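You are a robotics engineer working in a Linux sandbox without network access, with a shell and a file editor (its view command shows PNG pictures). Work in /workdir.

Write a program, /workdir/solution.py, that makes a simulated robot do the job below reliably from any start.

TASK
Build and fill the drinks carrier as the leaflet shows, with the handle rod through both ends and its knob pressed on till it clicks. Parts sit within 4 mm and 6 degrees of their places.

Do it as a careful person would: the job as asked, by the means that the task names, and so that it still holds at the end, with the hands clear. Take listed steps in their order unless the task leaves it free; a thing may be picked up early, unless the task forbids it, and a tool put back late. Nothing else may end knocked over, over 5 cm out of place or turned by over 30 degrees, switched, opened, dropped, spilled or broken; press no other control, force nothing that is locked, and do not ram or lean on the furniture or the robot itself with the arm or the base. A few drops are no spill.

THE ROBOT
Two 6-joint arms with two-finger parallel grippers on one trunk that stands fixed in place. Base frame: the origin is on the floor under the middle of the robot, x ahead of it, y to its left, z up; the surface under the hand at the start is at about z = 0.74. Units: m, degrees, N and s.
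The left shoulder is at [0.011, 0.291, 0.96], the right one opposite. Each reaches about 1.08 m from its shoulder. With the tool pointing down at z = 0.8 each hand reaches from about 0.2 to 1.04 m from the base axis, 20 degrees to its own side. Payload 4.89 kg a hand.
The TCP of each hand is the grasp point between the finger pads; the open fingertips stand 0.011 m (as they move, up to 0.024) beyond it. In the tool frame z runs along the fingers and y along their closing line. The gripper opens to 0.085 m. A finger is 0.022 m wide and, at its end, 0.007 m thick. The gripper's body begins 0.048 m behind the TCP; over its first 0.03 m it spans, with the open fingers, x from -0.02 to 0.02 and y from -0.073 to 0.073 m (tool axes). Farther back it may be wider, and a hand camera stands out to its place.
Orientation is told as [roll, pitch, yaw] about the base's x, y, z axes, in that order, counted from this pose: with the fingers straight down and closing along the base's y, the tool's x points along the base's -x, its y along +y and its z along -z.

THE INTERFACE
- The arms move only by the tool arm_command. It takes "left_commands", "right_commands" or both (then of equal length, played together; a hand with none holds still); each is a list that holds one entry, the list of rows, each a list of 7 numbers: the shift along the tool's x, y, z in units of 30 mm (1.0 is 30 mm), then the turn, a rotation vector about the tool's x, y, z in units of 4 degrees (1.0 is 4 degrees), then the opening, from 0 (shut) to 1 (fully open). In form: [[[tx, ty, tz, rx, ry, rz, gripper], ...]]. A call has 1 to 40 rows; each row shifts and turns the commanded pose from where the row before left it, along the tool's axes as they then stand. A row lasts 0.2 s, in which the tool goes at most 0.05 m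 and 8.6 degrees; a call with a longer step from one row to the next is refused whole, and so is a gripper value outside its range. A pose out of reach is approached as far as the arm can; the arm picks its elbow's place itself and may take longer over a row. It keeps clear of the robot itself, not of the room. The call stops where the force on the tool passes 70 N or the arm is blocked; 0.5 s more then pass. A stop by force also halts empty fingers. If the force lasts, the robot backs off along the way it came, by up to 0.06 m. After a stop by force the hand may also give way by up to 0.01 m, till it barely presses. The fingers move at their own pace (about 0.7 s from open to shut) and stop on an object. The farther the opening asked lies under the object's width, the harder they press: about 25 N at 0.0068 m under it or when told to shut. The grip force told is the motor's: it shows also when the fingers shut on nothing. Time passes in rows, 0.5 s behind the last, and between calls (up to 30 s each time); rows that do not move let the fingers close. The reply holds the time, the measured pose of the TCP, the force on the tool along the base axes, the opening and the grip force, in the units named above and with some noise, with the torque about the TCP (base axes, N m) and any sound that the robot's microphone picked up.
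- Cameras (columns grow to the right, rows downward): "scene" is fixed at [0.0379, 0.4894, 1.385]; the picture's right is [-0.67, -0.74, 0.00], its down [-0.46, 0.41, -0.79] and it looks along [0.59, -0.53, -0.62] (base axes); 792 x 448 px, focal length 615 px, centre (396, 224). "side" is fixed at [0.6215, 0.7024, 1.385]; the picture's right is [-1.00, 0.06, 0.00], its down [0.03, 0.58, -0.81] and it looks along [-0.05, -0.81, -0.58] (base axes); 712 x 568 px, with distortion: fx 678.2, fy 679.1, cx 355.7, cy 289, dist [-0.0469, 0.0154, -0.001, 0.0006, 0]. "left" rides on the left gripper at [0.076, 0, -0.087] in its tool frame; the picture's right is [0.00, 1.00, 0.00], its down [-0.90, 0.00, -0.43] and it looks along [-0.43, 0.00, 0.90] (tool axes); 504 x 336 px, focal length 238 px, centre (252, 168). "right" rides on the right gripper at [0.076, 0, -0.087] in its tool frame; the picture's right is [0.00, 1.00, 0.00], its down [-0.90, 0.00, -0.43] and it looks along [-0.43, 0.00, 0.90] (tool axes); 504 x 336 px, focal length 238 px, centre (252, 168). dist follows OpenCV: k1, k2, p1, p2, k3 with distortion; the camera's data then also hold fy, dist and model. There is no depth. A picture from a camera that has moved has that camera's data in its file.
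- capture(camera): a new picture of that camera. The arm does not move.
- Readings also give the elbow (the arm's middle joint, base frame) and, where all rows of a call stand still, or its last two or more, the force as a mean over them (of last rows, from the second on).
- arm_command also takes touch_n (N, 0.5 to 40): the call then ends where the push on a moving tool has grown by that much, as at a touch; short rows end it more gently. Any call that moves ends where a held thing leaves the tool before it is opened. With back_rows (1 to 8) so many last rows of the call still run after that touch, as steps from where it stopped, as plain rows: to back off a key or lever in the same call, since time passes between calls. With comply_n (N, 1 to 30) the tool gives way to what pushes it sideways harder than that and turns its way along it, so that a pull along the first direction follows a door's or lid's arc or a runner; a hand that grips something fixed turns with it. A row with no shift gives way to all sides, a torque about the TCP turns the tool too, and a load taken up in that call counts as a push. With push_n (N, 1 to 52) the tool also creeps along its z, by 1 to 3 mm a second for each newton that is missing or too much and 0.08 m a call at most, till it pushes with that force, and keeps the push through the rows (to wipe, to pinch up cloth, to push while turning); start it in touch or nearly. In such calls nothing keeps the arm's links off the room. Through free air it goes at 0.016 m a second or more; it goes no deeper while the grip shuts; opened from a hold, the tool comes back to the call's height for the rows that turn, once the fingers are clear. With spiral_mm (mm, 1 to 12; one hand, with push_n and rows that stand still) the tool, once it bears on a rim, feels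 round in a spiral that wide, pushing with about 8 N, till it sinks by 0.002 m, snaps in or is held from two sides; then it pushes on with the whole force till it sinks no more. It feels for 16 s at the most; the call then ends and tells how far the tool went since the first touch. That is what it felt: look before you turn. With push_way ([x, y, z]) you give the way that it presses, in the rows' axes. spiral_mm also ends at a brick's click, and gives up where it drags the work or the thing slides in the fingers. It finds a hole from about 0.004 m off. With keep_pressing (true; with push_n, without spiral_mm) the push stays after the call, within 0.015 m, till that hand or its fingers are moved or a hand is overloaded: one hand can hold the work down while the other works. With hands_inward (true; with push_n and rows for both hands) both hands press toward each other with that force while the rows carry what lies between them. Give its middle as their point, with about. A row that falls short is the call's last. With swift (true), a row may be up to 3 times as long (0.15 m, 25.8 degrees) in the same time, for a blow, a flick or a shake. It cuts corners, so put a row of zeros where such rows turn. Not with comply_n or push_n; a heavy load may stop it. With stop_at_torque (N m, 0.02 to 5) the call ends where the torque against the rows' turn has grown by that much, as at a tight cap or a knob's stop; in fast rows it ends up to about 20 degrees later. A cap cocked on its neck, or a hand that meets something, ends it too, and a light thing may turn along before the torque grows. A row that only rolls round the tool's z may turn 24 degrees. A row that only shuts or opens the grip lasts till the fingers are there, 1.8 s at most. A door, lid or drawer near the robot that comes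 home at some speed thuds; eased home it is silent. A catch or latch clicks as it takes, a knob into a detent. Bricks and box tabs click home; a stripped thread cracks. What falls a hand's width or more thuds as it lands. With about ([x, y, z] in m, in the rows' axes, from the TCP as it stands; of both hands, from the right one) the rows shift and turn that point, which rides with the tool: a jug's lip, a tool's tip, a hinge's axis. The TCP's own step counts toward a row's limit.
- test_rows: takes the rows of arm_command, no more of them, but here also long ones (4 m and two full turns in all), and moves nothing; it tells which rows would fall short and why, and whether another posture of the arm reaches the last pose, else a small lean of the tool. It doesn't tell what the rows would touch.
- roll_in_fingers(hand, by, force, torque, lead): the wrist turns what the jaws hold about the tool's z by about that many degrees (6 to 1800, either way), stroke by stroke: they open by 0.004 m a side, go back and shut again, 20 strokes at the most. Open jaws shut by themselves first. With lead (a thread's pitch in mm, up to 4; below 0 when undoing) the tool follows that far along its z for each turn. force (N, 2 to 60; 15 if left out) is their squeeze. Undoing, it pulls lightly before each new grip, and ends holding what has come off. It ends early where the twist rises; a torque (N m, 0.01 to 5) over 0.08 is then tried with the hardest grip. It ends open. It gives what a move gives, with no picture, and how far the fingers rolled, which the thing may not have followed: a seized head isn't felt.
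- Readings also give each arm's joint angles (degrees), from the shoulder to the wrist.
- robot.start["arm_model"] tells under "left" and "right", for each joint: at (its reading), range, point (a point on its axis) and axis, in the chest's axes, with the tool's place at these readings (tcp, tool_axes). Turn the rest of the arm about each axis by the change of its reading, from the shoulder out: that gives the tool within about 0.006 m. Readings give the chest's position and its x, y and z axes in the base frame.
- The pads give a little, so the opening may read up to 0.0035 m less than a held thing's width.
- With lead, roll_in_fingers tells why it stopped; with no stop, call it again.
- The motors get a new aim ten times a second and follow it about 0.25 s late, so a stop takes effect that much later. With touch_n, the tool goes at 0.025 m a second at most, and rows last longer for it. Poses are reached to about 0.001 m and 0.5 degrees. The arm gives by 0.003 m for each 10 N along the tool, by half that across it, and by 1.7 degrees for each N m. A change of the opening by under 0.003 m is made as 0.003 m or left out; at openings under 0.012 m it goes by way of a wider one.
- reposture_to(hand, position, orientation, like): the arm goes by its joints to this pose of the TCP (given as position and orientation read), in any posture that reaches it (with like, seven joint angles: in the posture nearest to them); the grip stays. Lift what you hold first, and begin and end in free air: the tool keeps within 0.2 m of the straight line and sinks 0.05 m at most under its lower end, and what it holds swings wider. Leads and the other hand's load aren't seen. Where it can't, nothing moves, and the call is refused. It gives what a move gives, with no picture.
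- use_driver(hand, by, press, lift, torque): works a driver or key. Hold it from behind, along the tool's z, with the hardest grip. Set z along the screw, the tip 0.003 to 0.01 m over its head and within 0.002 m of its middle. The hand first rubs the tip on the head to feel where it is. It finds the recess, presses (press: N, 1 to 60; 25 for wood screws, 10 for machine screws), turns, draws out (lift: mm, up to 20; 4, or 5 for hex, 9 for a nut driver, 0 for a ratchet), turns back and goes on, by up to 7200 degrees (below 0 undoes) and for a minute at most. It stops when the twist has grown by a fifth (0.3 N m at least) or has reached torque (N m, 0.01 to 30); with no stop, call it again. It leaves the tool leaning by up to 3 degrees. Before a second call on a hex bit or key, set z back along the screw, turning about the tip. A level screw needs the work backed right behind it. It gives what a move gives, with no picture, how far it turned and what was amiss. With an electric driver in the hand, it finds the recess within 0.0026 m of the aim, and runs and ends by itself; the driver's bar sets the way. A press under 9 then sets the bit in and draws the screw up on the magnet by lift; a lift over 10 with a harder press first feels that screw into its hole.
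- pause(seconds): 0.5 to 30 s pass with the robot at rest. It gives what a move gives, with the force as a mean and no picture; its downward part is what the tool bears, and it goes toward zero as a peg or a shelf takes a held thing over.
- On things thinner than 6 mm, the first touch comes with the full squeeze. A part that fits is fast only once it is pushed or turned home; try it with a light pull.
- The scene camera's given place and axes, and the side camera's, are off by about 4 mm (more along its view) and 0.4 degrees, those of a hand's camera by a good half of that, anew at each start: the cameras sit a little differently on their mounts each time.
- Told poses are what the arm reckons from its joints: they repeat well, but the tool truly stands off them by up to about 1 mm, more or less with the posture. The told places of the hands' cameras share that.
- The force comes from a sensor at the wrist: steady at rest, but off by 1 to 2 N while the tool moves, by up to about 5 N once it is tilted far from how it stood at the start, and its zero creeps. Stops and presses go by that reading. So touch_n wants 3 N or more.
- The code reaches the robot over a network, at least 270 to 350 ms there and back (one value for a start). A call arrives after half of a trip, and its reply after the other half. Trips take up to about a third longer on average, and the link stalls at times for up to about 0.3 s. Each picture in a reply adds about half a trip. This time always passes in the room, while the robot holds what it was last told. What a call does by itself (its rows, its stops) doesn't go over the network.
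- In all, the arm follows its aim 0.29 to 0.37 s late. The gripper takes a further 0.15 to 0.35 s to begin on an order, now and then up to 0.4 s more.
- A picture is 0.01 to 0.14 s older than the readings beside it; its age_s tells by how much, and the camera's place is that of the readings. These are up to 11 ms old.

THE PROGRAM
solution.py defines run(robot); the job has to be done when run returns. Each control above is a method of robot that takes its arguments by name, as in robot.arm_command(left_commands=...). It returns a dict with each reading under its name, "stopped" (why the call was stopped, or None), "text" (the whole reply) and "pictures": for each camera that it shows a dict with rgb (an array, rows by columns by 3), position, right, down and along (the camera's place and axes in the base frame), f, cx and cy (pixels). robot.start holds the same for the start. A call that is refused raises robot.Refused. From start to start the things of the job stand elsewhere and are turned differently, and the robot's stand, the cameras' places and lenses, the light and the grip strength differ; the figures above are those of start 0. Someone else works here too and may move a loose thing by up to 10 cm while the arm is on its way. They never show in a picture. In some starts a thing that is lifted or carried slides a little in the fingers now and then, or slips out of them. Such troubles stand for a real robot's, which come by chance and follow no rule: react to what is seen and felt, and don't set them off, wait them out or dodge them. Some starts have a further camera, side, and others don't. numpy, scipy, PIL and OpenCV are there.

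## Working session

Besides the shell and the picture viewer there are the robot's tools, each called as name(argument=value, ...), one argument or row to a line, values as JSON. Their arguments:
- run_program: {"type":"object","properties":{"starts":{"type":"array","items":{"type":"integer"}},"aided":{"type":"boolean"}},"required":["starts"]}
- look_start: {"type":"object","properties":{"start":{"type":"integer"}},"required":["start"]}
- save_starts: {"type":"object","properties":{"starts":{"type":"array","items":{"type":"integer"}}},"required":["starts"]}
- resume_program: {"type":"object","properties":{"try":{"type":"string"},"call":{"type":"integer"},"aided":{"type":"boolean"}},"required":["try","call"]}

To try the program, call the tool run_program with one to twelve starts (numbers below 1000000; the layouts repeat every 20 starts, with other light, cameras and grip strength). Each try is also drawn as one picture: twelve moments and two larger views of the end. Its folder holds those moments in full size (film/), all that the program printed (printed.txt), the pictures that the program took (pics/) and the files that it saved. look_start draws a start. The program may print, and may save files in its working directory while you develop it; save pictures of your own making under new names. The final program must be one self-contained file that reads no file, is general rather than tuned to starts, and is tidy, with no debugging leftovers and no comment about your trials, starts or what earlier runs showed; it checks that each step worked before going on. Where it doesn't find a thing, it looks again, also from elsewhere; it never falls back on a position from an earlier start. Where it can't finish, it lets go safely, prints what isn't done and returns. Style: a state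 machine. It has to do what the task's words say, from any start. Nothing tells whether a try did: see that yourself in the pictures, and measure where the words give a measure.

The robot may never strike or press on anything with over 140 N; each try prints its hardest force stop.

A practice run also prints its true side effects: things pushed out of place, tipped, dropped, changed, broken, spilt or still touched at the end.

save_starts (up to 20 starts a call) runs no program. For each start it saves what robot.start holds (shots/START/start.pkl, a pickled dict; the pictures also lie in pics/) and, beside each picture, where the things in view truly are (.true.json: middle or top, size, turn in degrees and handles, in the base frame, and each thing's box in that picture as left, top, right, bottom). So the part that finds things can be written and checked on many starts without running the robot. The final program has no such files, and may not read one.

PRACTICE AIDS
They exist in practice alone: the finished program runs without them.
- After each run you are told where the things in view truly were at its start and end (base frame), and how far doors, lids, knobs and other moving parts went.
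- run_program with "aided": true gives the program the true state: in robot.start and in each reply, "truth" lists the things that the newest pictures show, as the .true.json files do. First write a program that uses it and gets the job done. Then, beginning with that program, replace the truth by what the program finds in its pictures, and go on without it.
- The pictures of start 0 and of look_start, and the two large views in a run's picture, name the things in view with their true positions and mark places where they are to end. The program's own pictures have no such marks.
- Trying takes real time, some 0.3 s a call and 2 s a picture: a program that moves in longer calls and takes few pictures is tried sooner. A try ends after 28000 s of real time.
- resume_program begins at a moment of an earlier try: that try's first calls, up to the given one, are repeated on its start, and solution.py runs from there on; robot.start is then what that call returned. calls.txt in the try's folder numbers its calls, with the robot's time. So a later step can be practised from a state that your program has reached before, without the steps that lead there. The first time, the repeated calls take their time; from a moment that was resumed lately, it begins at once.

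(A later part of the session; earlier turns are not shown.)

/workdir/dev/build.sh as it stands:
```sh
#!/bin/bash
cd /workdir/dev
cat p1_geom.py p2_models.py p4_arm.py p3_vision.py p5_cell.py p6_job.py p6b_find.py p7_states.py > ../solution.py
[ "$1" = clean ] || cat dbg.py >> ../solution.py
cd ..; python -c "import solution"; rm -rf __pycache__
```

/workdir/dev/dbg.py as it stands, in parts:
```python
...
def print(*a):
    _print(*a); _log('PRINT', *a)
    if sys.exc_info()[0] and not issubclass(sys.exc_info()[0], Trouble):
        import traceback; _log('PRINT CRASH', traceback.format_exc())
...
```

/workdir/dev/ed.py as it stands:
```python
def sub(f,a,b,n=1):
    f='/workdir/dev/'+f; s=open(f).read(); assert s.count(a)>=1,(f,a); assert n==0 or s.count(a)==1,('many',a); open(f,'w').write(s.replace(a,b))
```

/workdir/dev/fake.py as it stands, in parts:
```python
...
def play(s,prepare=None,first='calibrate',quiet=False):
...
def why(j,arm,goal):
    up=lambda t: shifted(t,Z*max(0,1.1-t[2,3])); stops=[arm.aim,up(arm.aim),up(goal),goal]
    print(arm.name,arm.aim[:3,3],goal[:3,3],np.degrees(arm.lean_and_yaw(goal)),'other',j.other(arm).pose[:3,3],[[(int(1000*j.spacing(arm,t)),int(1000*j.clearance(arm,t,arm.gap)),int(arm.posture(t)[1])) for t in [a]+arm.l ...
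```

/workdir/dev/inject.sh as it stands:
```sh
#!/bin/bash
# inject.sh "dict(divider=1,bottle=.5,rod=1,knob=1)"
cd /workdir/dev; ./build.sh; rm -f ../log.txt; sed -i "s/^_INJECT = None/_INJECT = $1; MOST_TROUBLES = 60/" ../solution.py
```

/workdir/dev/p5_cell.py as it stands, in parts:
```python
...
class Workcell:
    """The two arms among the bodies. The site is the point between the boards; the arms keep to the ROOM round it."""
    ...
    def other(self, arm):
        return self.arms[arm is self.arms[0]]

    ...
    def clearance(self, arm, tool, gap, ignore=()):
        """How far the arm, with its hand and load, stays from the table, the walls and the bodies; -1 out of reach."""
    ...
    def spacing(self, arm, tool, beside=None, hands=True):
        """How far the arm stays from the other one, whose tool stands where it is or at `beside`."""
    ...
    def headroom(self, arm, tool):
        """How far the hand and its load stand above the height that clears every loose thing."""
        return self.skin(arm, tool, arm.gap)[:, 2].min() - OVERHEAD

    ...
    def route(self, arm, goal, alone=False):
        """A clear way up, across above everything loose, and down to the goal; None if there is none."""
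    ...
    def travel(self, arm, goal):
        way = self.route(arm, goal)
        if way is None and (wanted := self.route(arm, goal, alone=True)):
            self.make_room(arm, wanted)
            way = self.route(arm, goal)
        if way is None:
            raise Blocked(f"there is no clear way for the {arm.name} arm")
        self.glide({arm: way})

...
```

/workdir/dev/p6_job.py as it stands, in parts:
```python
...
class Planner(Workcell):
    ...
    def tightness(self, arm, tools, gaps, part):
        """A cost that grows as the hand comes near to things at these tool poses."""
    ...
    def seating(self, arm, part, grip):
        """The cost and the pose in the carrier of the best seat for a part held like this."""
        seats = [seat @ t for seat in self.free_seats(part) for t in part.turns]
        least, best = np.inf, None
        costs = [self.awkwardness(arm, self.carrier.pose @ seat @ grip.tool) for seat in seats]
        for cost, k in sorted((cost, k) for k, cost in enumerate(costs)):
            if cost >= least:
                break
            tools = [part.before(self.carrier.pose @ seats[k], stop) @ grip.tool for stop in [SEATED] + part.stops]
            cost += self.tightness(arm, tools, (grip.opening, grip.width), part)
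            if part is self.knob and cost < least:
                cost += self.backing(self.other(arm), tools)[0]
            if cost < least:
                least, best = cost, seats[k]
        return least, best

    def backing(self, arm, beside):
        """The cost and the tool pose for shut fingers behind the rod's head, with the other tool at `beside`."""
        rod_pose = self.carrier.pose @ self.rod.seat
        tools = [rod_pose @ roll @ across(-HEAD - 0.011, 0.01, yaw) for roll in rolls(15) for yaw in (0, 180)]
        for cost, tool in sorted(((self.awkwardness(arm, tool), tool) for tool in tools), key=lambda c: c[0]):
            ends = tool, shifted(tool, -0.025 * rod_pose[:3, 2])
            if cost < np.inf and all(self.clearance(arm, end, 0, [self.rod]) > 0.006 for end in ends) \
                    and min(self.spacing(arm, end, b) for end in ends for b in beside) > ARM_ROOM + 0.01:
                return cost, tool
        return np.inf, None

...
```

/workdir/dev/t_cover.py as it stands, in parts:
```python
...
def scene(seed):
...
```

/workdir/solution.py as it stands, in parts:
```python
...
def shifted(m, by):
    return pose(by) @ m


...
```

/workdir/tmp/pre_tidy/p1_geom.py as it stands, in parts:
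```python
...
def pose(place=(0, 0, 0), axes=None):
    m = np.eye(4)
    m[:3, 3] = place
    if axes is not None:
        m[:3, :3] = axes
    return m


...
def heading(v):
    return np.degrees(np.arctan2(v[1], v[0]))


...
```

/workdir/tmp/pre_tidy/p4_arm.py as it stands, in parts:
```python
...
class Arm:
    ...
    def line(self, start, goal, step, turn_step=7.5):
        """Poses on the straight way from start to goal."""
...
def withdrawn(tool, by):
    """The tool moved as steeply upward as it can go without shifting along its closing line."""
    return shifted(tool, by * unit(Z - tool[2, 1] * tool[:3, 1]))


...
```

```bash
cat /workdir/tmp/out_f20.txt; cat /workdir/tmp/f1.txt /workdir/tmp/f2.txt; cat /workdir/dev/p3_vision.py
```

```text
The carrier is built and filled.
0  shor:r long:l zobo:l zobo:l kunu:r kunu:r hand:l end :r rows 1986 calls 185 cpu 105
The carrier is built and filled.
1  shor:r long:l zobo:l zobo:l kunu:r kunu:r hand:l end :r rows 2051 calls 191 cpu 112
The carrier is built and filled.
2  shor:r long:l zobo:l zobo:l kunu:r kunu:r hand:l end :r rows 2172 calls 191 cpu 94
The carrier is built and filled.
3  shor:r long:l zobo:l zobo:l kunu:r kunu:r hand:l end :r rows 1972 calls 187 cpu 91
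The carrier is built and filled.
4  shor:r long:l zobo:l zobo:l kunu:r kunu:r hand:l end :l rows 2140 calls 191 cpu 95
The carrier is built and filled.
5  shor:r long:l zobo:l zobo:l kunu:r kunu:r hand:l end :r rows 2102 calls 188 cpu 102
The carrier is built and filled.
6  shor:r long:l zobo:l zobo:l kunu:r kunu:r hand:l end :r rows 1862 calls 181 cpu 101
The carrier is built and filled.
7  shor:r long:l zobo:l zobo:l kunu:r kunu:r hand:l end :r rows 2006 calls 188 cpu 106
The carrier is built and filled.
8  shor:r long:l zobo:l zobo:l kunu:r kunu:r hand:l end :r rows 2079 calls 193 cpu 103
The carrier is built and filled.
9  shor:r long:l zobo:l zobo:l kunu:r kunu:r hand:l end :r rows 1944 calls 189 cpu 106
The carrier is built and filled.
10  shor:r long:l zobo:l zobo:l kunu:r kunu:r hand:l end :r rows 2011 calls 192 cpu 111
The carrier is built and filled.
11  shor:l long:l zobo:l zobo:l kunu:r kunu:r hand:l end :r rows 1845 calls 181 cpu 104
The carrier is built and filled.
12  shor:l long:l zobo:l zobo:l kunu:l kunu:r hand:l end :r rows 2025 calls 186 cpu 100
The carrier is built and filled.
13  shor:r long:l zobo:l zobo:l kunu:r kunu:r hand:l end :r rows 1962 calls 189 cpu 96
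The carrier is built and filled.
14  shor:r long:l zobo:l zobo:l kunu:l kunu:r hand:l end :r rows 1967 calls 182 cpu 102
The carrier is built and filled.
15  shor:r long:l zobo:l zobo:l kunu:r kunu:r hand:l end :r rows 2030 calls 189 cpu 103
The carrier is built and filled.
16  shor:r long:l zobo:l zobo:l kunu:r kunu:r hand:l end :r rows 1995 calls 187 cpu 105
The carrier is built and filled.
17  shor:r long:l zobo:l zobo:l kunu:r kunu:r hand:l end :r rows 1914 calls 185 cpu 101
The carrier is built and filled.
18  shor:r long:l zobo:l zobo:l kunu:r kunu:r hand:l end :r rows 2019 calls 186 cpu 95
The carrier is built and filled.
19  shor:r long:l zobo:l zobo:l kunu:r kunu:r hand:l end :r rows 1841 calls 180 cpu 100
0 short divider L17 up0 rel[ 0.17  -0.08   0.003] gap21  shor:r>l 12
1 long divider L9 up0 rel[-0.073 -0.173  0.012] gap26  long:l>r 15
2 zobo bottle L16 up0 rel[0.177 0.039 0.035] gap60  zobo:l>r 10
3 kunu bottle L16 up0 rel[-0.154 -0.016  0.035] gap15  kunu:r>l 9
4 handle rod L14 up0 rel[-0.205 -0.078  0.023] gap60  hand:l 15
5 end knob L13 up1 rel[-0.204  0.036  0.02 ] gap60  end :r>l 19
6 end knob L8 up-1 rel[-0.115 -0.115  0.011] gap31  end :r>l 14
8 short divider L14 up0 rel[0.189 0.129 0.012] gap60  shor:r>l 17
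9 long divider L8 up0 rel[-0.006  0.151  0.012] gap43  long:l>r 15
10 zobo bottle L15 up0 rel[0.02  0.146 0.026] gap10  zobo:l>r 9
11 kunu bottle L2 up0 rel[0.364 0.105 0.026] gap60  kunu:r>l 7
12 handle rod L12 up0 rel[-0.311 -0.063  0.023] gap60  hand:l 13
13 end knob L17 up1 rel[-0.037 -0.18   0.02 ] gap60  end :r>l 17
14 end knob L3 up1 rel[0.075 0.127 0.011] gap40  end :l>r 14
15 end knob L18 up0 rel[ 0.054 -0.216  0.023] gap60  end :r 13
24 short divider L7 up0 rel[0.052 0.166 0.012] gap23  shor:r>l 11


# ---------------------------------------------------------------- seeing

COLOURS = {"wood": (30, 13, 0.26, 0.08), "dark wood": (28, 13, 0.26, 0.08), "red": (2, 11, 0.5, 0.33),
           "yellow": (51, 11, 0.5, 0.3), "print": (25, 30, 0.14, 0.08)}
DIRECTIONS = 8
FOUND, GONE = 0.62, 0.45


class Body:
    """A thing of the job: its model, and its pose as last seen or, while it is held, as the hand carries it."""

    def __init__(self, name, shape, colour="wood"):
        self.name, self.shape, self.colour = name, shape, colour
        self.pose, self.spread = None, STANDING
        self.last = pose((0.5, 0, TABLE))

    def centre(self, at):
        return apply(at, self.shape.bounds.mean(0))

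    @property
    def middle(self):
        return self.centre(self.last if self.pose is None else self.pose)

    def lose(self):
        """Keeps only where it was last."""
        if self.pose is not None:
            self.pose, self.last = None, self.pose


class Sight:
    """What a hand's camera can see while the tools stand at the given poses."""

    def __init__(self, arm, tools):
        self.arm, self.told, self.correction = arm, tools[arm] @ CAMERA, np.eye(4)
        self.hands = [(hand_shape(round(1000 * a.gap), a is not arm), tool) for a, tool in tools.items()]
        self.links = np.vstack([link_points(a.posture(tool)[2][a is arm:]) for a, tool in tools.items()])

    @property
    def camera(self):
        return self.told @ self.arm.mount @ self.correction

    def project(self, points):
        q = apply(inverse(self.camera), points)
        return q[..., :2] / np.maximum(q[..., 2:], 1e-3) * self.arm.focal + self.arm.centre

    def shows(self, points, bodies):
        """Which of the points lie in the picture, hidden neither by the robot nor by the bodies."""
        eye, pixels = self.camera[:3, 3], self.project(points)
        shown = ((pixels > 3) & (pixels < self.arm.size - 4)).all(1)
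        blocks = [(shape, at, 0.0015) for shape, at in self.hands] + [(b.shape, b.pose, 0.0002) for b in bodies]
        for shape, at, grown in blocks:
            back = inverse(at)
            shown[shown] = ~shape.hides(apply(back, eye), apply(back, points[shown]), grown)
        rays, centres = points - eye, self.links[:, :3] - eye
        along = np.clip(rays @ centres.T / (rays ** 2).sum(1)[:, None], 0, 1)
        return shown & (np.linalg.norm(rays[:, None] * along[..., None] - centres, axis=2) > self.links[:, 3]).all(1)

    def edges_of(self, body, at, bodies):
        """The visible edge points of a body at that pose, their pixels and the edges' normals in the picture."""
        eye = apply(inverse(at), self.camera[:3, 3])
        points, tangents = body.shape.outline(eye)
        keep = ~body.shape.hides(eye, points, -0.0004)
        keep[keep] = self.shows(apply(at, points[keep]), [b for b in bodies if b is not body])
        points, ends = apply(at, points[keep]), apply(at, points[keep] + 1e-4 * tangents[keep])
        pixels = self.project(points)
        return points, pixels, unit(self.project(ends) - pixels)[:, ::-1] * [1, -1]

    def pulls(self, points, normals):
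        """By how many pixels each edge moves along its normal for each metre that its point moves."""
        q = apply(inverse(self.camera), points)
        pull = np.column_stack([normals, -(normals * q[:, :2]).sum(1) / q[:, 2]]) * self.arm.focal / q[:, 2:]
        return pull @ self.camera[:3, :3].T

    def information(self, guesses, bodies, loose):
        """What the picture can tell about the guessed poses; if loose, the camera's own place is uncertain too."""
        rows = []
        for i, guess in enumerate(guesses):
            points, _, normals = self.edges_of(guess.body, guess.pose, bodies)
            pulls = self.pulls(points, normals)
            rows.append(np.hstack([leverage(guess.frame, points, pulls) * (k == i) for k in range(len(guesses))]
                                  + [leverage(self.camera, points, pulls) * loose]))
        h = np.vstack(rows).T @ np.vstack(rows)
        return h[:-6, :-6] - h[:-6, -6:] @ np.linalg.solve(h[-6:, -6:] + np.diag(POSTURE_SLACK ** -2), h[-6:, :-6])


def leverage(frame, points, pulls):
    """The same for shifts along a frame's axes and turns about them."""
    pulls = pulls @ frame[:3, :3]
    return np.hstack([pulls, np.cross(apply(inverse(frame), points), pulls)])


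class View(Sight):
    """A picture from a hand's camera."""

    def __init__(self, picture, arm, arms):
        super().__init__(arm, {a: a.pose for a in arms})
        axes = np.stack([picture[key] for key in ("right", "down", "along")], 1)
        self.told = pose(picture["position"] + arm.camera_offset, Rotation.from_matrix(axes).as_matrix())
        self.tool, self.rgb, self._colours = arm.pose, picture["rgb"], {}
        gain = np.clip(160 / (np.percentile(self.rgb.max(2), 70) + 1), 0.8, 2)
        smooth = cv2.GaussianBlur((self.rgb * gain).astype(np.float32), (0, 0), 0.6)
        self.slopes = [cv2.Sobel(smooth, -1, 1, 0) / 8, cv2.Sobel(smooth, -1, 0, 1) / 8]

    def slide(self, pixels, normals, reach):
        """The shift in the picture, of up to `reach` pixels, that lays these edges best on those it shows."""
        shifts = corners(range(-reach, reach + 1), range(-reach, reach + 1), (0,))[:, :2]
        at = np.clip(pixels + shifts[:, None] + 0.5, 0, self.arm.size - 1).astype(np.intp)
        scores = self.edge_maps[direction(normals), at[..., 1], at[..., 0]].mean(1)
        return shifts[np.argmax(scores - 0.05 * (shifts ** 2).sum(1) / reach ** 2)]

    def match(self, pixels, normals, reach):
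        """How far along each normal the best edge lies, and how much it counts (0 to 1)."""
        steps = np.arange(-reach - 0.5, reach + 0.51, 0.5)
        slope = 0
        for aside in (-1.5, 0, 1.5):
            starts = pixels + aside * normals[:, ::-1] * [1, -1]
            where = (starts[:, None] + normals[:, None] * steps[:, None]).astype(np.float32)
            for picture, part in zip(self.slopes, normals.T):
                slope = slope + cv2.remap(picture, where, None, cv2.INTER_CUBIC) * part[:, None, None] / 3
        g = np.linalg.norm(slope, axis=2)
        inner = g[:, 1:-1]
        peaks = (inner > g[:, :-2]) * (inner >= g[:, 2:])
        worth = peaks * inner / (inner + 8) * np.exp(-0.5 * (steps[1:-1] / reach) ** 2)
        row, k = np.arange(len(g)), worth.argmax(1) + 1
        before, peak, after = g[row, k - 1], g[row, k], g[row, k + 1]
        offset = steps[k] + np.clip(0.25 * (before - after) / np.minimum(before - 2 * peak + after, -1e-6), -0.5, 0.5)
        return offset, np.clip((peak - 2) / 10, 0, 1) * (worth.max(1) > 0)

    def silhouette(self, things):
        """1 for the pixels that these shapes, each with its pose, cover."""
        covered = np.zeros(self.rgb.shape[:2], np.uint8)
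        for shape, at in things:
            for hull in shape.hulls:
                points = apply(at, hull.points)
                if apply(inverse(self.camera), points)[:, 2].min() > 0.005:
                    cv2.fillConvexPoly(covered, cv2.convexHull(self.project(points).round().astype(np.int32)), 1)
        return covered

    def clear(self):
        """1 for the pixels that the hands leave free."""
        free = 1 - self.silhouette(self.hands)
        free[[0, -1]] = free[:, [0, -1]] = 0
        return cv2.erode(free, np.ones((7, 7), np.uint8)).astype(np.float32)

    def colour(self, name):
        """How much each pixel has that colour (0 to 1). Dark wood is told by being redder than most wood in view."""
        if name not in self._colours:
            hue, width, saturation, value = COLOURS[name]
            smooth = cv2.GaussianBlur(self.rgb, (0, 0), 1).astype(np.float32) / 255
            h, s, v = cv2.split(cv2.cvtColor(smooth, cv2.COLOR_RGB2HSV))
            ramps = [(width - np.abs(wrap(h - hue))) / 6, (s - saturation) / 0.1, (v - value) / 0.08]
            if name == "dark wood":
                wood = np.append(h[self.colour("wood") > 0.5], np.full(3000, 35))
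                ramps.append((np.percentile(wood, 70) - 4.5 - h) / 4)
            self._colours[name] = np.prod([np.clip(r + 0.5, 0, 1) for r in ramps], axis=0)
        return self._colours[name]

    def edge_maps(self):
        """For each direction, how well an edge across it shows near each pixel; below 0 where none does."""
        gx, gy = self.slopes
        maps = []
        for a in np.arange(DIRECTIONS, dtype=np.float32) * np.pi / DIRECTIONS:
            across = np.linalg.norm(gx * np.cos(a) + gy * np.sin(a), axis=2)
            along = np.linalg.norm(gy * np.cos(a) - gx * np.sin(a), axis=2)
            net = np.maximum(across - 1.5 * along - 1, 0)
            maps.append((cv2.GaussianBlur(cv2.dilate(net / (net + 6), np.ones((3, 3))), (0, 0), 1) - 0.25) * self.clear)
        return np.array(maps)

    def evidence(self, colour, bodies):
        """The edge maps and a map of the colour, both without what these bodies account for."""
        def covered(some):
            return cv2.dilate(self.silhouette([(b.shape, b.pose) for b in some]), np.ones((5, 5), np.uint8))

        taken = np.repeat(covered([b for b in bodies if "wood" not in b.colour])[None], DIRECTIONS, 0)
        for body in bodies:
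            points, pixels, normals = self.edges_of(body, body.pose, bodies)
            reach = 0.6 * body.shape.spacing * self.arm.focal / np.linalg.norm(points - self.camera[:3, 3], axis=1)
            strokes = pixels[:, None] + (reach[:, None] * normals[:, ::-1] * [1, -1])[:, None] * [[-1], [1]]
            for k, mask in enumerate(taken):
                near = (direction(normals) - k + 1) % DIRECTIONS < 3
                cv2.polylines(mask, strokes[near].round().astype(np.int32), False, 1, 5)
        paint = (self.colour(colour) - 0.45) * self.clear
        alike = covered([b for b in bodies if colour in b.colour or "wood" not in b.colour])
        return np.minimum(self.edge_maps, 1 - taken), np.minimum(paint, 1 - 0.9 * alike)

    def lookup(self, points):
        """Rows and columns of the points' pixels, held to the picture's border."""
        pixels = np.clip(self.project(points) + 0.5, 0, self.arm.size - 1).astype(np.intp)
        return pixels[..., 1], pixels[..., 0]

    def scores(self, shape, axes, places, edges, paint):
        """How well the maps bear out each of many poses of a shape."""
        back = inverse(self.camera)
        axes, places = (back[:3, :3] @ axes).astype(np.float32), apply(back, places).astype(np.float32)[..., None]

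        def pixels(q):
            depth = np.maximum(q[:, 2], 1e-3)
            u, v = (q[:, k] / depth * self.arm.focal + float(self.arm.centre[k] + 0.5) for k in (0, 1))
            return np.clip(v, 0, paint.shape[0] - 1).astype(np.intp), np.clip(u, 0, paint.shape[1] - 1).astype(np.intp)

        directions, points, tangents = shape.aspects
        to_eye = -(places[..., 0] + axes @ shape.bounds.mean(0))[:, None] @ axes
        aspect = (to_eye[:, 0] @ directions.T).argmax(1)
        q, t = axes @ points[aspect] + places, axes @ tangents[aspect]
        slant = np.arctan2(q[:, 0] * t[:, 2] - t[:, 0] * q[:, 2], t[:, 1] * q[:, 2] - q[:, 1] * t[:, 2])
        bins = np.round(slant * (DIRECTIONS / np.pi)).astype(np.intp) % DIRECTIONS
        return edges[(bins, *pixels(q))].mean(1) + 0.4 * paint[pixels(axes @ shape.marks.T + places)].mean(1)


def direction(normals):
    return np.round(np.arctan2(normals[:, 1], normals[:, 0]) * DIRECTIONS / np.pi).astype(int) % DIRECTIONS


def slack(x, y, z, roll, pitch, yaw):
    """How far a pose may be off: along three axes in mm, and about them in degrees."""
    return np.array([x / 1000, y / 1000, z / 1000, *np.radians([roll, pitch, yaw])])


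Guess = collections.namedtuple("Guess", "body pose spread frame")
Fit = collections.namedtuple("Fit", "pose support count")
STANDING = slack(10, 10, 0.4, 0.1, 0.1, 5)
LOOSE = slack(4, 4, 4, 5, 5, 5)
SETTLED = slack(3, 3, 0.4, 0.4, 0.4, 2)
HELD = slack(8, 0.4, 8, 0.15, 8, 0.15)
MOUNT_SLACK = slack(3, 3, 3, 0.3, 0.3, 0.3)
POSTURE_SLACK = slack(0.5, 0.5, 0.5, 0.06, 0.06, 0.06)


def about(body, spread, at=None):
    """The guess that a body is about there, with the spread along the base's axes."""
    at = body.pose if at is None else at
    return Guess(body, at, spread, pose(body.centre(at)))


def discrepancy(body, a, b):
    """How far the body's landmarks lie apart, at the most, between two poses."""
    return np.linalg.norm(apply(a, body.shape.landmarks) - apply(b, body.shape.landmarks), axis=1).max()


def search(body, views, bodies, axes, places, jitter, count=8):
    """The likeliest distinct poses of a body, bred from trial orientations and places by changes of about `jitter`."""
    random, middle = np.random.default_rng(0), body.shape.bounds.mean(0)
    maps = [view.evidence(body.colour, bodies) for view in views]
    for kept, young, width in ((2500, 12, 1), (600, 30, 0.6), (150, 60, 0.35), (80, 60, 0.2), (count, 0, 0)):
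        scores = np.concatenate([sum(view.scores(body.shape, axes[i:i + 2000], places[i:i + 2000], *both)
                                     for view, both in zip(views, maps)) for i in range(0, len(axes), 2000)])
        order = np.argsort(-scores)
        extents = axes * np.ptp(body.shape.landmarks, axis=0) @ axes.transpose(0, 2, 1) / 2
        spots = np.hstack([places + axes @ middle, extents[:, *np.triu_indices(3)]])
        best = order[np.sort(np.unique(np.round(spots[order] / 0.01), axis=0, return_index=True)[1])]
        if not young:
            break
        parents = np.repeat(best[:kept], young)
        changes = random.normal(0, width, (len(parents), 6)) * jitter * (np.arange(len(parents)) % young > 0)[:, None]
        middles = places[parents] + axes[parents] @ middle + changes[:, :3]
        axes = Rotation.from_rotvec(changes[:, 3:]).as_matrix() @ axes[parents]
        places = middles - axes @ middle
    found = []
    for k in best[:500]:
        if scores[k] > 0 and len(found) < count and all(np.abs(spots[k] - spots[i]).max() > 0.01 for i in found):
            found.append(k)
    return [pose(places[k], axes[k]) for k in found]


def fit(guesses, views, bodies, slide=0, calibrate=False):
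    """Moves guessed poses till the models' edges lie on those in the pictures, and returns a Fit for each.

    All cameras but the first may be a little off. With calibrate, they are all off alike, and the arm's mount is
    set right. The support is the share of the visible edges that were found.
    """
    groups = [views] if calibrate else [[view] for view in views[1:]]
    spreads = [guess.spread for guess in guesses] + [MOUNT_SLACK if calibrate else POSTURE_SLACK] * len(groups)
    stiffness, x = np.concatenate(spreads) ** -2, np.zeros(6 * len(spreads))
    poses = [guess.pose for guess in guesses]
    for reach in (4, 4, 3, 2, 1.5):
        found = [np.zeros((0, len(x) + 4))]
        for view, (i, guess) in itertools.product(views, enumerate(guesses)):
            points, pixels, normals = view.edges_of(guess.body, poses[i], bodies)
            if len(points) >= 8:
                shift = view.slide(pixels, normals, slide) if slide else np.zeros(2)
                pulls = view.pulls(points, normals)
                found.append(np.column_stack(
                    [leverage(guess.frame, points, pulls) * (k == i) for k in range(len(guesses))]
                    + [leverage(view.camera, points, -pulls) * (view in group) for group in groups]
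                    + [*view.match(pixels + shift, normals, reach), normals @ shift, np.full(len(points), i)]))
        rows, (left, weights, shifts, owners) = np.vstack(found)[:, :-4], np.vstack(found)[:, -4:].T
        misses, slide = left + shifts, 0
        for _ in range(6):
            w = weights / (1 + (left / (reach / 4)) ** 2) ** 1.5
            normal = rows.T @ (rows * w[:, None]) + np.diag(stiffness)
            step = np.linalg.solve(normal, rows.T @ (w * misses) - stiffness * x)
            left = misses - rows @ step
        x = x + step
        changes = [twist(six) for six in x.reshape(-1, 6)]
        poses = [guess.frame @ change @ inverse(guess.frame) @ guess.pose for guess, change in zip(guesses, changes)]
        for group, change in zip(groups, changes[len(guesses):]):
            for view in group:
                view.correction = change
    if calibrate:
        views[0].arm.mount = views[0].arm.mount @ views[0].correction
    for view in views:
        view.correction = np.eye(4)
    supports = [agreement(left, weights)[owners == i] for i in range(len(poses))]
    return [Fit(at, support.sum() / max(1, len(support)), len(support)) for at, support in zip(poses, supports)]


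def agreement(offsets, weights):
    return np.sqrt(weights) * np.exp(-0.5 * (offsets / 0.8) ** 2)


def tint(body, at, views):
    """How much of its colour a body at that pose shows (0 to 1), in the view that shows most."""
    marks = apply(at, body.shape.marks)
    return max((view.colour(body.colour) * view.clear)[view.lookup(marks)].mean() for view in views)


def merit(found):
    return found.support * found.count ** 0.25


def distinction(body, at, rival, views, bodies):
    """How well the pictures bear out those edges of a body at one pose that it would not have at a rival pose."""
    total = 0
    for view in views:
        points, pixels, normals = view.edges_of(body, at, bodies)
        shared = apply(rival, body.shape.outline(apply(inverse(rival), view.camera[:3, 3]))[0])
        own = np.linalg.norm(points[:, None] - shared, axis=2).min(1) > body.shape.spacing
        if own.any():
            total += (agreement(*view.match(pixels[own], normals[own], 1.5)) - GONE).sum()
    return total


def nudges(guess, views, bodies):
    """Poses within twice the spread of the guess, found by trial, that lay the model's edges well on the pictures'."""
    random, (body, at, spread, frame) = np.random.default_rng(0), guess
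    seen = []
    for view in views:
        points, _, normals = view.edges_of(body, at, bodies)
        some = slice(None, None, len(points) // 100 + 1)
        seen.append((view, apply(inverse(frame), points[some]), direction(normals[some])))
    count = max(1, sum(len(points) for _, points, _ in seen))
    trials = random.uniform(-2, 2, (2500, 6))
    for width in (0.2, 0.08, 0):
        moves = trials * spread
        turns = Rotation.from_rotvec(moves[:, 3:]).as_matrix()
        scores = -0.004 * (trials ** 2).sum(1)
        for view, points, directions in seen:
            rows, columns = view.lookup(apply(frame, points @ turns.transpose(0, 2, 1) + moves[:, None, :3]))
            scores += view.edge_maps[directions, rows, columns].sum(1) / count
        trials = trials[np.argsort(-scores)]
        if width:
            trials = np.repeat(trials[:25], 40, axis=0) + random.normal(0, width, (1000, 6))
    found = [at]
    for trial in trials[:200]:
        nudged = frame @ twist(trial * spread) @ inverse(frame) @ at
        if len(found) < 4 and all(discrepancy(body, nudged, other) > 0.002 for other in found):
            found.append(nudged)
    return found


def track(guess, views, bodies):
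    """The best fit in the neighbourhood of a guess."""
    fits = [fit([guess._replace(pose=at)], views, bodies)[0] for at in nudges(guess, views, bodies)]
    return max(fits, key=lambda found: merit(found) * (1.02 if found is fits[0] else 1))
```

```bash
cd /workdir/tmp; tail -2 out_f20.txt; grep -c . out_cover.txt; grep "DRAG\|TROUBLE\|PUTDOWN\|Error\|slanted" out_cover.txt; echo; cat out_rescue.txt
```

```text
The carrier is built and filled.
19  shor:r long:l zobo:l zobo:l kunu:r kunu:r hand:l end :r rows 1841 calls 180 cpu 100
96
7 end knob L18 up-1 rel[ 0.006 -0.087  0.011] gap1  DRAG ('right', array([-0.035,  0.02 ,  0.   ])) end :r>l 76
18 zobo bottle L17 up0 rel[-0.031  0.166  0.035] gap36  DRAG ('left', array([-0.028, -0.028,  0.   ])) zobo:l>r 15
23 end knob L0 up1 rel[-0.016  0.088  0.011] gap1  DRAG ('right', array([-0.035, -0.02 ,  0.   ])) end :r>l 63
29 end knob L18 up1 rel[ 0.13  -0.269  0.02 ] gap60  end :r>r PUTDOWN 56
31 end knob L10 up0 rel[-0.012 -0.088  0.014] gap2  DRAG ('right', array([-0.039, -0.007,  0.   ])) end :r 27
57 long divider L1 up0 rel[ 0.132 -0.049  0.003] gap22  DRAG ('left', array([-0.031, -0.025,  0.   ])) DRAG ('left', array([0.04 , 0.006, 0.   ])) long:l>r 23
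58 zobo bottle L10 up0 rel[-0.154  0.141  0.035] gap36  DRAG ('left', array([0.023, 0.033, 0.   ])) zobo:l>r 17
74 zobo bottle L3 up0 rel[ 0.094 -0.115  0.035] gap12  DRAG ('left', array([ 0.039, -0.009,  0.   ])) zobo:l>r 17
78 end knob L14 up-1 rel[ 0.072 -0.087  0.011] gap0  end :l TROUBLE in back_rod end knob: the left arm cannot get out of the way 24
81 long divider L1 up0 rel[ 0.086 -0.114  0.003] gap4  DRAG None 10
94 end knob L0 up1 rel[0.022 0.088 0.011] gap2  DRAG ('right', array([-0.035, -0.02 ,  0.   ])) end :r>l 73
95 end knob L8 up0 rel[-0.094 -0.078  0.014] gap1  end :r TROUBLE in carry end knob: there is no clear way for the right arm 5

0 1 zobo bottle [0.52 0.17 0.74] tilt 1  zobo:l rows 236 calls 21 cpu 7
1 1 zobo bottle [0.52 0.17 0.74] tilt 1  zobo:l rows 234 calls 21 cpu 7
2 1 kunu bottle [ 0.53 -0.14  0.78] tilt 91  kunu:r>l rows 267 calls 30 cpu 7
3 1 kunu bottle [ 0.46 -0.24  0.75] tilt 0  kunu:r rows 217 calls 21 cpu 6
4 1 handle rod [0.43 0.41 0.76] tilt 92  hand:l rows 248 calls 25 cpu 12
5 1 end knob [ 0.51 -0.08  0.76] tilt 2  DRAG ('right', array([-0.06, -0.  ,  0.  ])) end :r>l rows 356 calls 38 cpu 79
6 13 zobo bottle [0.5  0.27 0.75] tilt 0  DRAG None rows 50 calls 2 cpu 9
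7 13 zobo bottle [0.52 0.39 0.75] tilt 0  zobo:l rows 250 calls 21 cpu 6
8 13 kunu bottle [ 0.5  -0.23  0.78] tilt 91  kunu:r>l rows 329 calls 32 cpu 11
9 13 handle rod [0.43 0.33 0.76] tilt 98  hand:l rows 279 calls 26 cpu 8
10 13 end knob [ 0.46 -0.16  0.77] tilt 89  end :r rows 208 calls 24 cpu 22
11 16 short divider [ 0.55 -0.25  0.78] tilt 1  shor:r rows 231 calls 19 cpu 6
12 16 long divider [0.63 0.2  0.74] tilt 90  long:l>r rows 399 calls 33 cpu 11
14 16 zobo bottle [0.48 0.31 0.75] tilt 1  zobo:l rows 184 calls 20 cpu 6
15 16 kunu bottle [ 0.28 -0.02  0.77] tilt 89  kunu:l>r rows 324 calls 31 cpu 9
16 16 kunu bottle [ 0.46 -0.21  0.78] tilt 91  kunu:r>l rows 400 calls 34 cpu 7
17 16 handle rod [0.61 0.24 0.76] tilt 92  hand:l rows 234 calls 24 cpu 19
18 16 end knob [ 0.34 -0.27  0.77] tilt 1  end :r>l rows 302 calls 35 cpu 14
19 7 short divider [ 0.61 -0.03  0.74] tilt 89  shor:r>l rows 296 calls 28 cpu 10
20 7 long divider [0.56 0.3  0.78] tilt 42  DRAG ('left', array([-0.  ,  0.04,  0.  ])) long:l>r rows 351 calls 34 cpu 15
21 7 zobo bottle [0.43 0.05 0.77] tilt 71  DRAG ('right', array([ 0.03, -0.05,  0.  ])) zobo:r rows 256 calls 23 cpu 17
22 7 zobo bottle [0.43 0.05 0.77] tilt 71  DRAG ('left', array([-0.02,  0.08,  0.  ])) zobo:l>r rows 316 calls 35 cpu 38
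23 7 kunu bottle [ 0.45 -0.2   0.75] tilt 0  kunu:r rows 208 calls 21 cpu 8
24 7 kunu bottle [ 0.45 -0.2   0.75] tilt 0  kunu:r rows 205 calls 21 cpu 7
25 7 handle rod [0.37 0.36 0.77] tilt 90  hand:l rows 233 calls 23 cpu 27
27 8 short divider [ 0.58 -0.17  0.78] tilt 0  shor:r rows 344 calls 22 cpu 9
28 8 long divider [0.55 0.12 0.74] tilt 90  DRAG ('left', array([0.04, 0.  , 0.  ])) long:l>r rows 314 calls 34 cpu 17
29 8 zobo bottle [0.46 0.24 0.78] tilt 91  DRAG ('left', array([-0.02,  0.03,  0.  ])) zobo:l>r rows 309 calls 33 cpu 22
30 8 zobo bottle [0.46 0.24 0.78] tilt 91  zobo:l>r rows 285 calls 31 cpu 8
31 8 kunu bottle [ 0.51 -0.33  0.78] tilt 91  kunu:r>l rows 268 calls 31 cpu 11
32 8 kunu bottle [ 0.49 -0.2   0.75] tilt 0  kunu:r rows 217 calls 22 cpu 8
33 8 end knob [ 0.53 -0.19  0.76] tilt 93  end :r rows 227 calls 24 cpu 37
```

```bash
cd /workdir/dev; cat > t_x.py <<'EOF'
from t_cover import *
import fake
seed=int(sys.argv[1])
s,prepare=scene(seed)
_t=Workcell.travel
def travel(self,arm,goal):
    try: return _t(self,arm,goal)
    except Blocked:
        why(self,arm,goal)
        rise=-self.headroom(arm,goal); on=withdrawn(goal,np.clip(rise,0,.05))
        print('arrive',[int(1000*self.clearance(arm,t,arm.gap)) for t in arm.line(on,goal,.01)],[int(1000*self.spacing(arm,t)) for t in arm.line(on,goal,.01)])
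        rise=-self.headroom(arm,arm.aim); off=withdrawn(arm.aim,np.clip(rise,0,.05))
        print('leave',[int(1000*self.clearance(arm,t,arm.gap)) for t in arm.line(arm.aim,off,.01)],[int(1000*self.spacing(arm,t)) for t in arm.line(arm.aim,off,.01)])
        print('site',self.site,'carrier',self.carrier.pose[:3,3],heading(self.carrier.pose[:3,0]))
        raise
Workcell.travel=travel
j,txt=play(s,prepare,'choose',True); print(seed,j.note,txt)
EOF
export OMP_NUM_THREADS=1; python t_x.py 95 > ../tmp/a.txt 2>&1 & OMP_NUM_THREADS=1 python t_x.py 78 > ../tmp/b.txt 2>&1; wait; cat ../tmp/a.txt ../tmp/b.txt
```

```text
right [ 0.447 -0.075  0.812] [0.669 0.017 0.906] [-29.378  14.65    0.    176.231] other [0.45 0.2  1.2 ] [[(60, 1, 34), (60, 21, 34), (60, 54, 34), (60, 60, 34), (60, 60, 34)], [(60, 60, 34), (60, 60, 61), (60, 60, 88), (60, 60, 115), (60, -1000, 141)], [(60, -1000, 141), (60, -1000, 141), (60, -1000, 141), (60, 15, 141)]]
arrive [-1000, -1000, -1000, 15, 15] [60, 60, 60, 60, 60]
leave [1, 3, 7, 11, 11, 13] [60, 60, 60, 60, 60, 60]
site [0.49  0.003] carrier [0.544 0.008 0.74 ] 0.0
95 end knob L8 up0 rel[-0.094 -0.078  0.014] gap1  end :r TROUBLE in carry end knob: there is no clear way for the right arm rows 72 calls 8 cpu 6
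right [0.307 0.013 0.989] [0.488 0.26  0.895] [ -5.229 -59.772   0.     85.   ] other [0.478 0.018 0.901] [[(47, 60, 129), (27, 60, 129), (4, 60, 129)], [(4, 60, 129), (-49, 60, 107), (-78, 60, 85), (-55, 60, 62), (-48, 60, 40)], [(-48, 60, 40), (1, 60, 40), (43, 38, 40), (46, 18, 40)]]
arrive [26, 20, 19, 19, 19, 18] [60, 60, 60, 60, 54, 46]
leave [60] [47]
site [0.487 0.11 ] carrier [0.485 0.132 0.74 ] -95.0
78 end knob L14 up-1 rel[ 0.072 -0.087  0.011] gap0  end :l TROUBLE in back_rod end knob: the left arm cannot get out of the way rows 180 calls 15 cpu 25
```

```bash
cd /workdir/dev; python - <<'EOF'
from ed import sub
sub('p5_cell.py','''        if way is None and (wanted := self.route(arm, goal, alone=True)):''','''        if way is None and not self.other(arm).held and (wanted := self.route(arm, goal, alone=True)):''')
sub('p6_job.py','''            cost += self.tightness(arm, tools, (grip.opening, grip.width), part)
            if part is self.knob and cost < least:''','''            cost += self.tightness(arm, tools + [withdrawn(tools[1], 0.06)], (grip.opening, grip.width), part)
            if part is self.knob and cost < least:''')
sub('p6_job.py','''            ends = tool, shifted(tool, -0.025 * rod_pose[:3, 2])
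            if cost < np.inf and all(self.clearance(arm, end, 0, [self.rod]) > 0.006 for end in ends) \\
''','''            ends = tool, shifted(tool, -0.025 * rod_pose[:3, 2])
            crossed = arm.side * (beside[0][1, 3] - tool[1, 3]) > 0.12
            if cost < np.inf and not crossed and all(self.clearance(arm, end, 0, [self.rod]) > 0.006 for end in ends) \\
''')
EOF
./build.sh clean; awk 'length>120' ../solution.py; export OMP_NUM_THREADS=1; python t_x.py 95 > ../tmp/a.txt 2>&1 & OMP_NUM_THREADS=1 python t_x.py 78 > ../tmp/b.txt 2>&1; wait; cat ../tmp/a.txt ../tmp/b.txt; cat t_plan.py | head -40; cat base.py | head -20
```

```text
95 end knob L8 up0 rel[-0.094 -0.078  0.014] gap1  end :r rows 213 calls 24 cpu 8
78 end knob L14 up-1 rel[ 0.072 -0.087  0.011] gap0  end :l>l PUTDOWN rows 177 calls 13 cpu 30
from base import *
class R: pass
def job_of(s):
    r=R(); r.start=pickle.load(open(f'/workdir/shots/{s}/start.pkl','rb')); j=Job(r)
    S=load(f'00{5 if s<10 else 6}_start{s}'); T={}
    for x in S:
        for t in x['reply']['truth']: T.setdefault(t['name'],{})[tuple(t['centre'])]=t
    T={k:list(v.values()) for k,v in T.items()}
    up=lambda t,dy,z=TABLE: upright(*t['centre'][:2],z,t['yaw']+dy)
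    j.carrier.pose=up(T['drinks carrier'][0],0); j.leaflet.pose=up(T['carrier leaflet'][0],90)@pose((-.0965,0,0))
    j.handle_board.pose=up(T['handle board'][0],90); j.knob_board.pose=up(T['knob board'][0],90)
    j.short.pose=up(T['short divider'][0],0,.7785); j.long.pose=up(T['long divider'][0],0,.7785)
    for b,t in zip(j.bottles,T['zobo bottle']+T['kunu bottle']): b.pose=up(t,0,.7485)
    j.rod.pose=j.handle_board.pose @ lying(-0.1, 0.078, 0.031, -90); j.knob.pose=j.knob_board.pose @ lying(-0.1, 0.041, 0.031, 90)
    return j
if __name__=='__main__':
  for s in map(int,sys.argv[1:]):
    j=job_of(s); txt=''; t0=time.time()
    for p in j.parts:
        try: pl=j.make_plan(p,j.arms)
        except Trouble as e: txt+=f' | {e}'; p.seat=p.seats[0]; p.pose=j.carrier.pose@p.seat; continue
        a=pl.arm; t=p.pose@pl.grasp; r1=min(j.clearance(a,shifted(t,Z*u),g,[p]) for u in(0,.02,.05) for g in(p.opening,p.width))
        G=min((tt@pl.grasp for tt in p.turns),key=lambda g:min(np.abs(g-gg).max() for gg,_ in p.grips))
        at=j.carrier.pose@pl.seat; r2=min(j.clearance(a,x@G,p.opening,[p]) for x in [at]+[p.before(at,e) for e in p.entry])
        lean=np.degrees(np.arccos(min(1,-(at@G)[2,2])))
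        if p not in j.bottles or min(r1,r2)<.008: txt+=f' | {p.name[:5]} {a.name[0]} {r1*1000:.0f}/{r2*1000:.0f} o{G[0,3]*1000:.0f} l{lean:.0f}'
        p.seat=pl.seat; p.pose=at
    print(s,txt,f'{time.time()-t0:.0f}s')
import sys,time,json; sys.path.insert(0,'/workdir/dev')
for _f in ('p1_geom','p2_models','p4_arm','p3_vision','p5_cell','p6_job','p6b_find','p7_states'): exec(compile(open(f'/workdir/dev/{_f}.py').read(),_f,'exec'))
from mont import *
np.set_printoptions(precision=3,suppress=True,linewidth=200)
def setup(s):
    S=load(f'00{5 if s<10 else 6}_start{s}'); st=pickle.load(open(f'/workdir/shots/{s}/start.pkl','rb'))
    arms={h:Arm(h,st) for h in('left','right')}; V=[]
    for x in S:
        for h in arms: arms[h].reading=x['tools'][h]
        V.append(View(pic(x),arms[x['cam']],list(arms.values())))
    T={}
    for x in S:
        for t in x['reply']['truth']: T.setdefault(t['name'],{})[tuple(t['centre'])]=t
    return arms,V,{k:list(v.values()) for k,v in T.items()}
def draw(v,items,others=(),scale=1.0,gamma=.75):
    im=cv2.resize((255*(v.rgb/255.)**gamma).astype(np.uint8),None,fx=scale,fy=scale,interpolation=cv2.INTER_CUBIC)
    for body,at in items:
        P,uv,n=v.edges_of(body,at,others)
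        if not len(P): continue
        off,w=v.match(uv,n,1.5)
```

```bash
cd /workdir/dev; ./inject.sh "dict(divider=.5,bottle=.35,rod=.6,knob=.8)"; grep -n "^_INJECT" ../solution.py; ls /workdir
```

```text
2073:_INJECT = dict(divider=.5,bottle=.35,rod=.6,knob=.8); MOST_TROUBLES = 60
dev
pics
runs
shots
solution.py
start0
tmp
```

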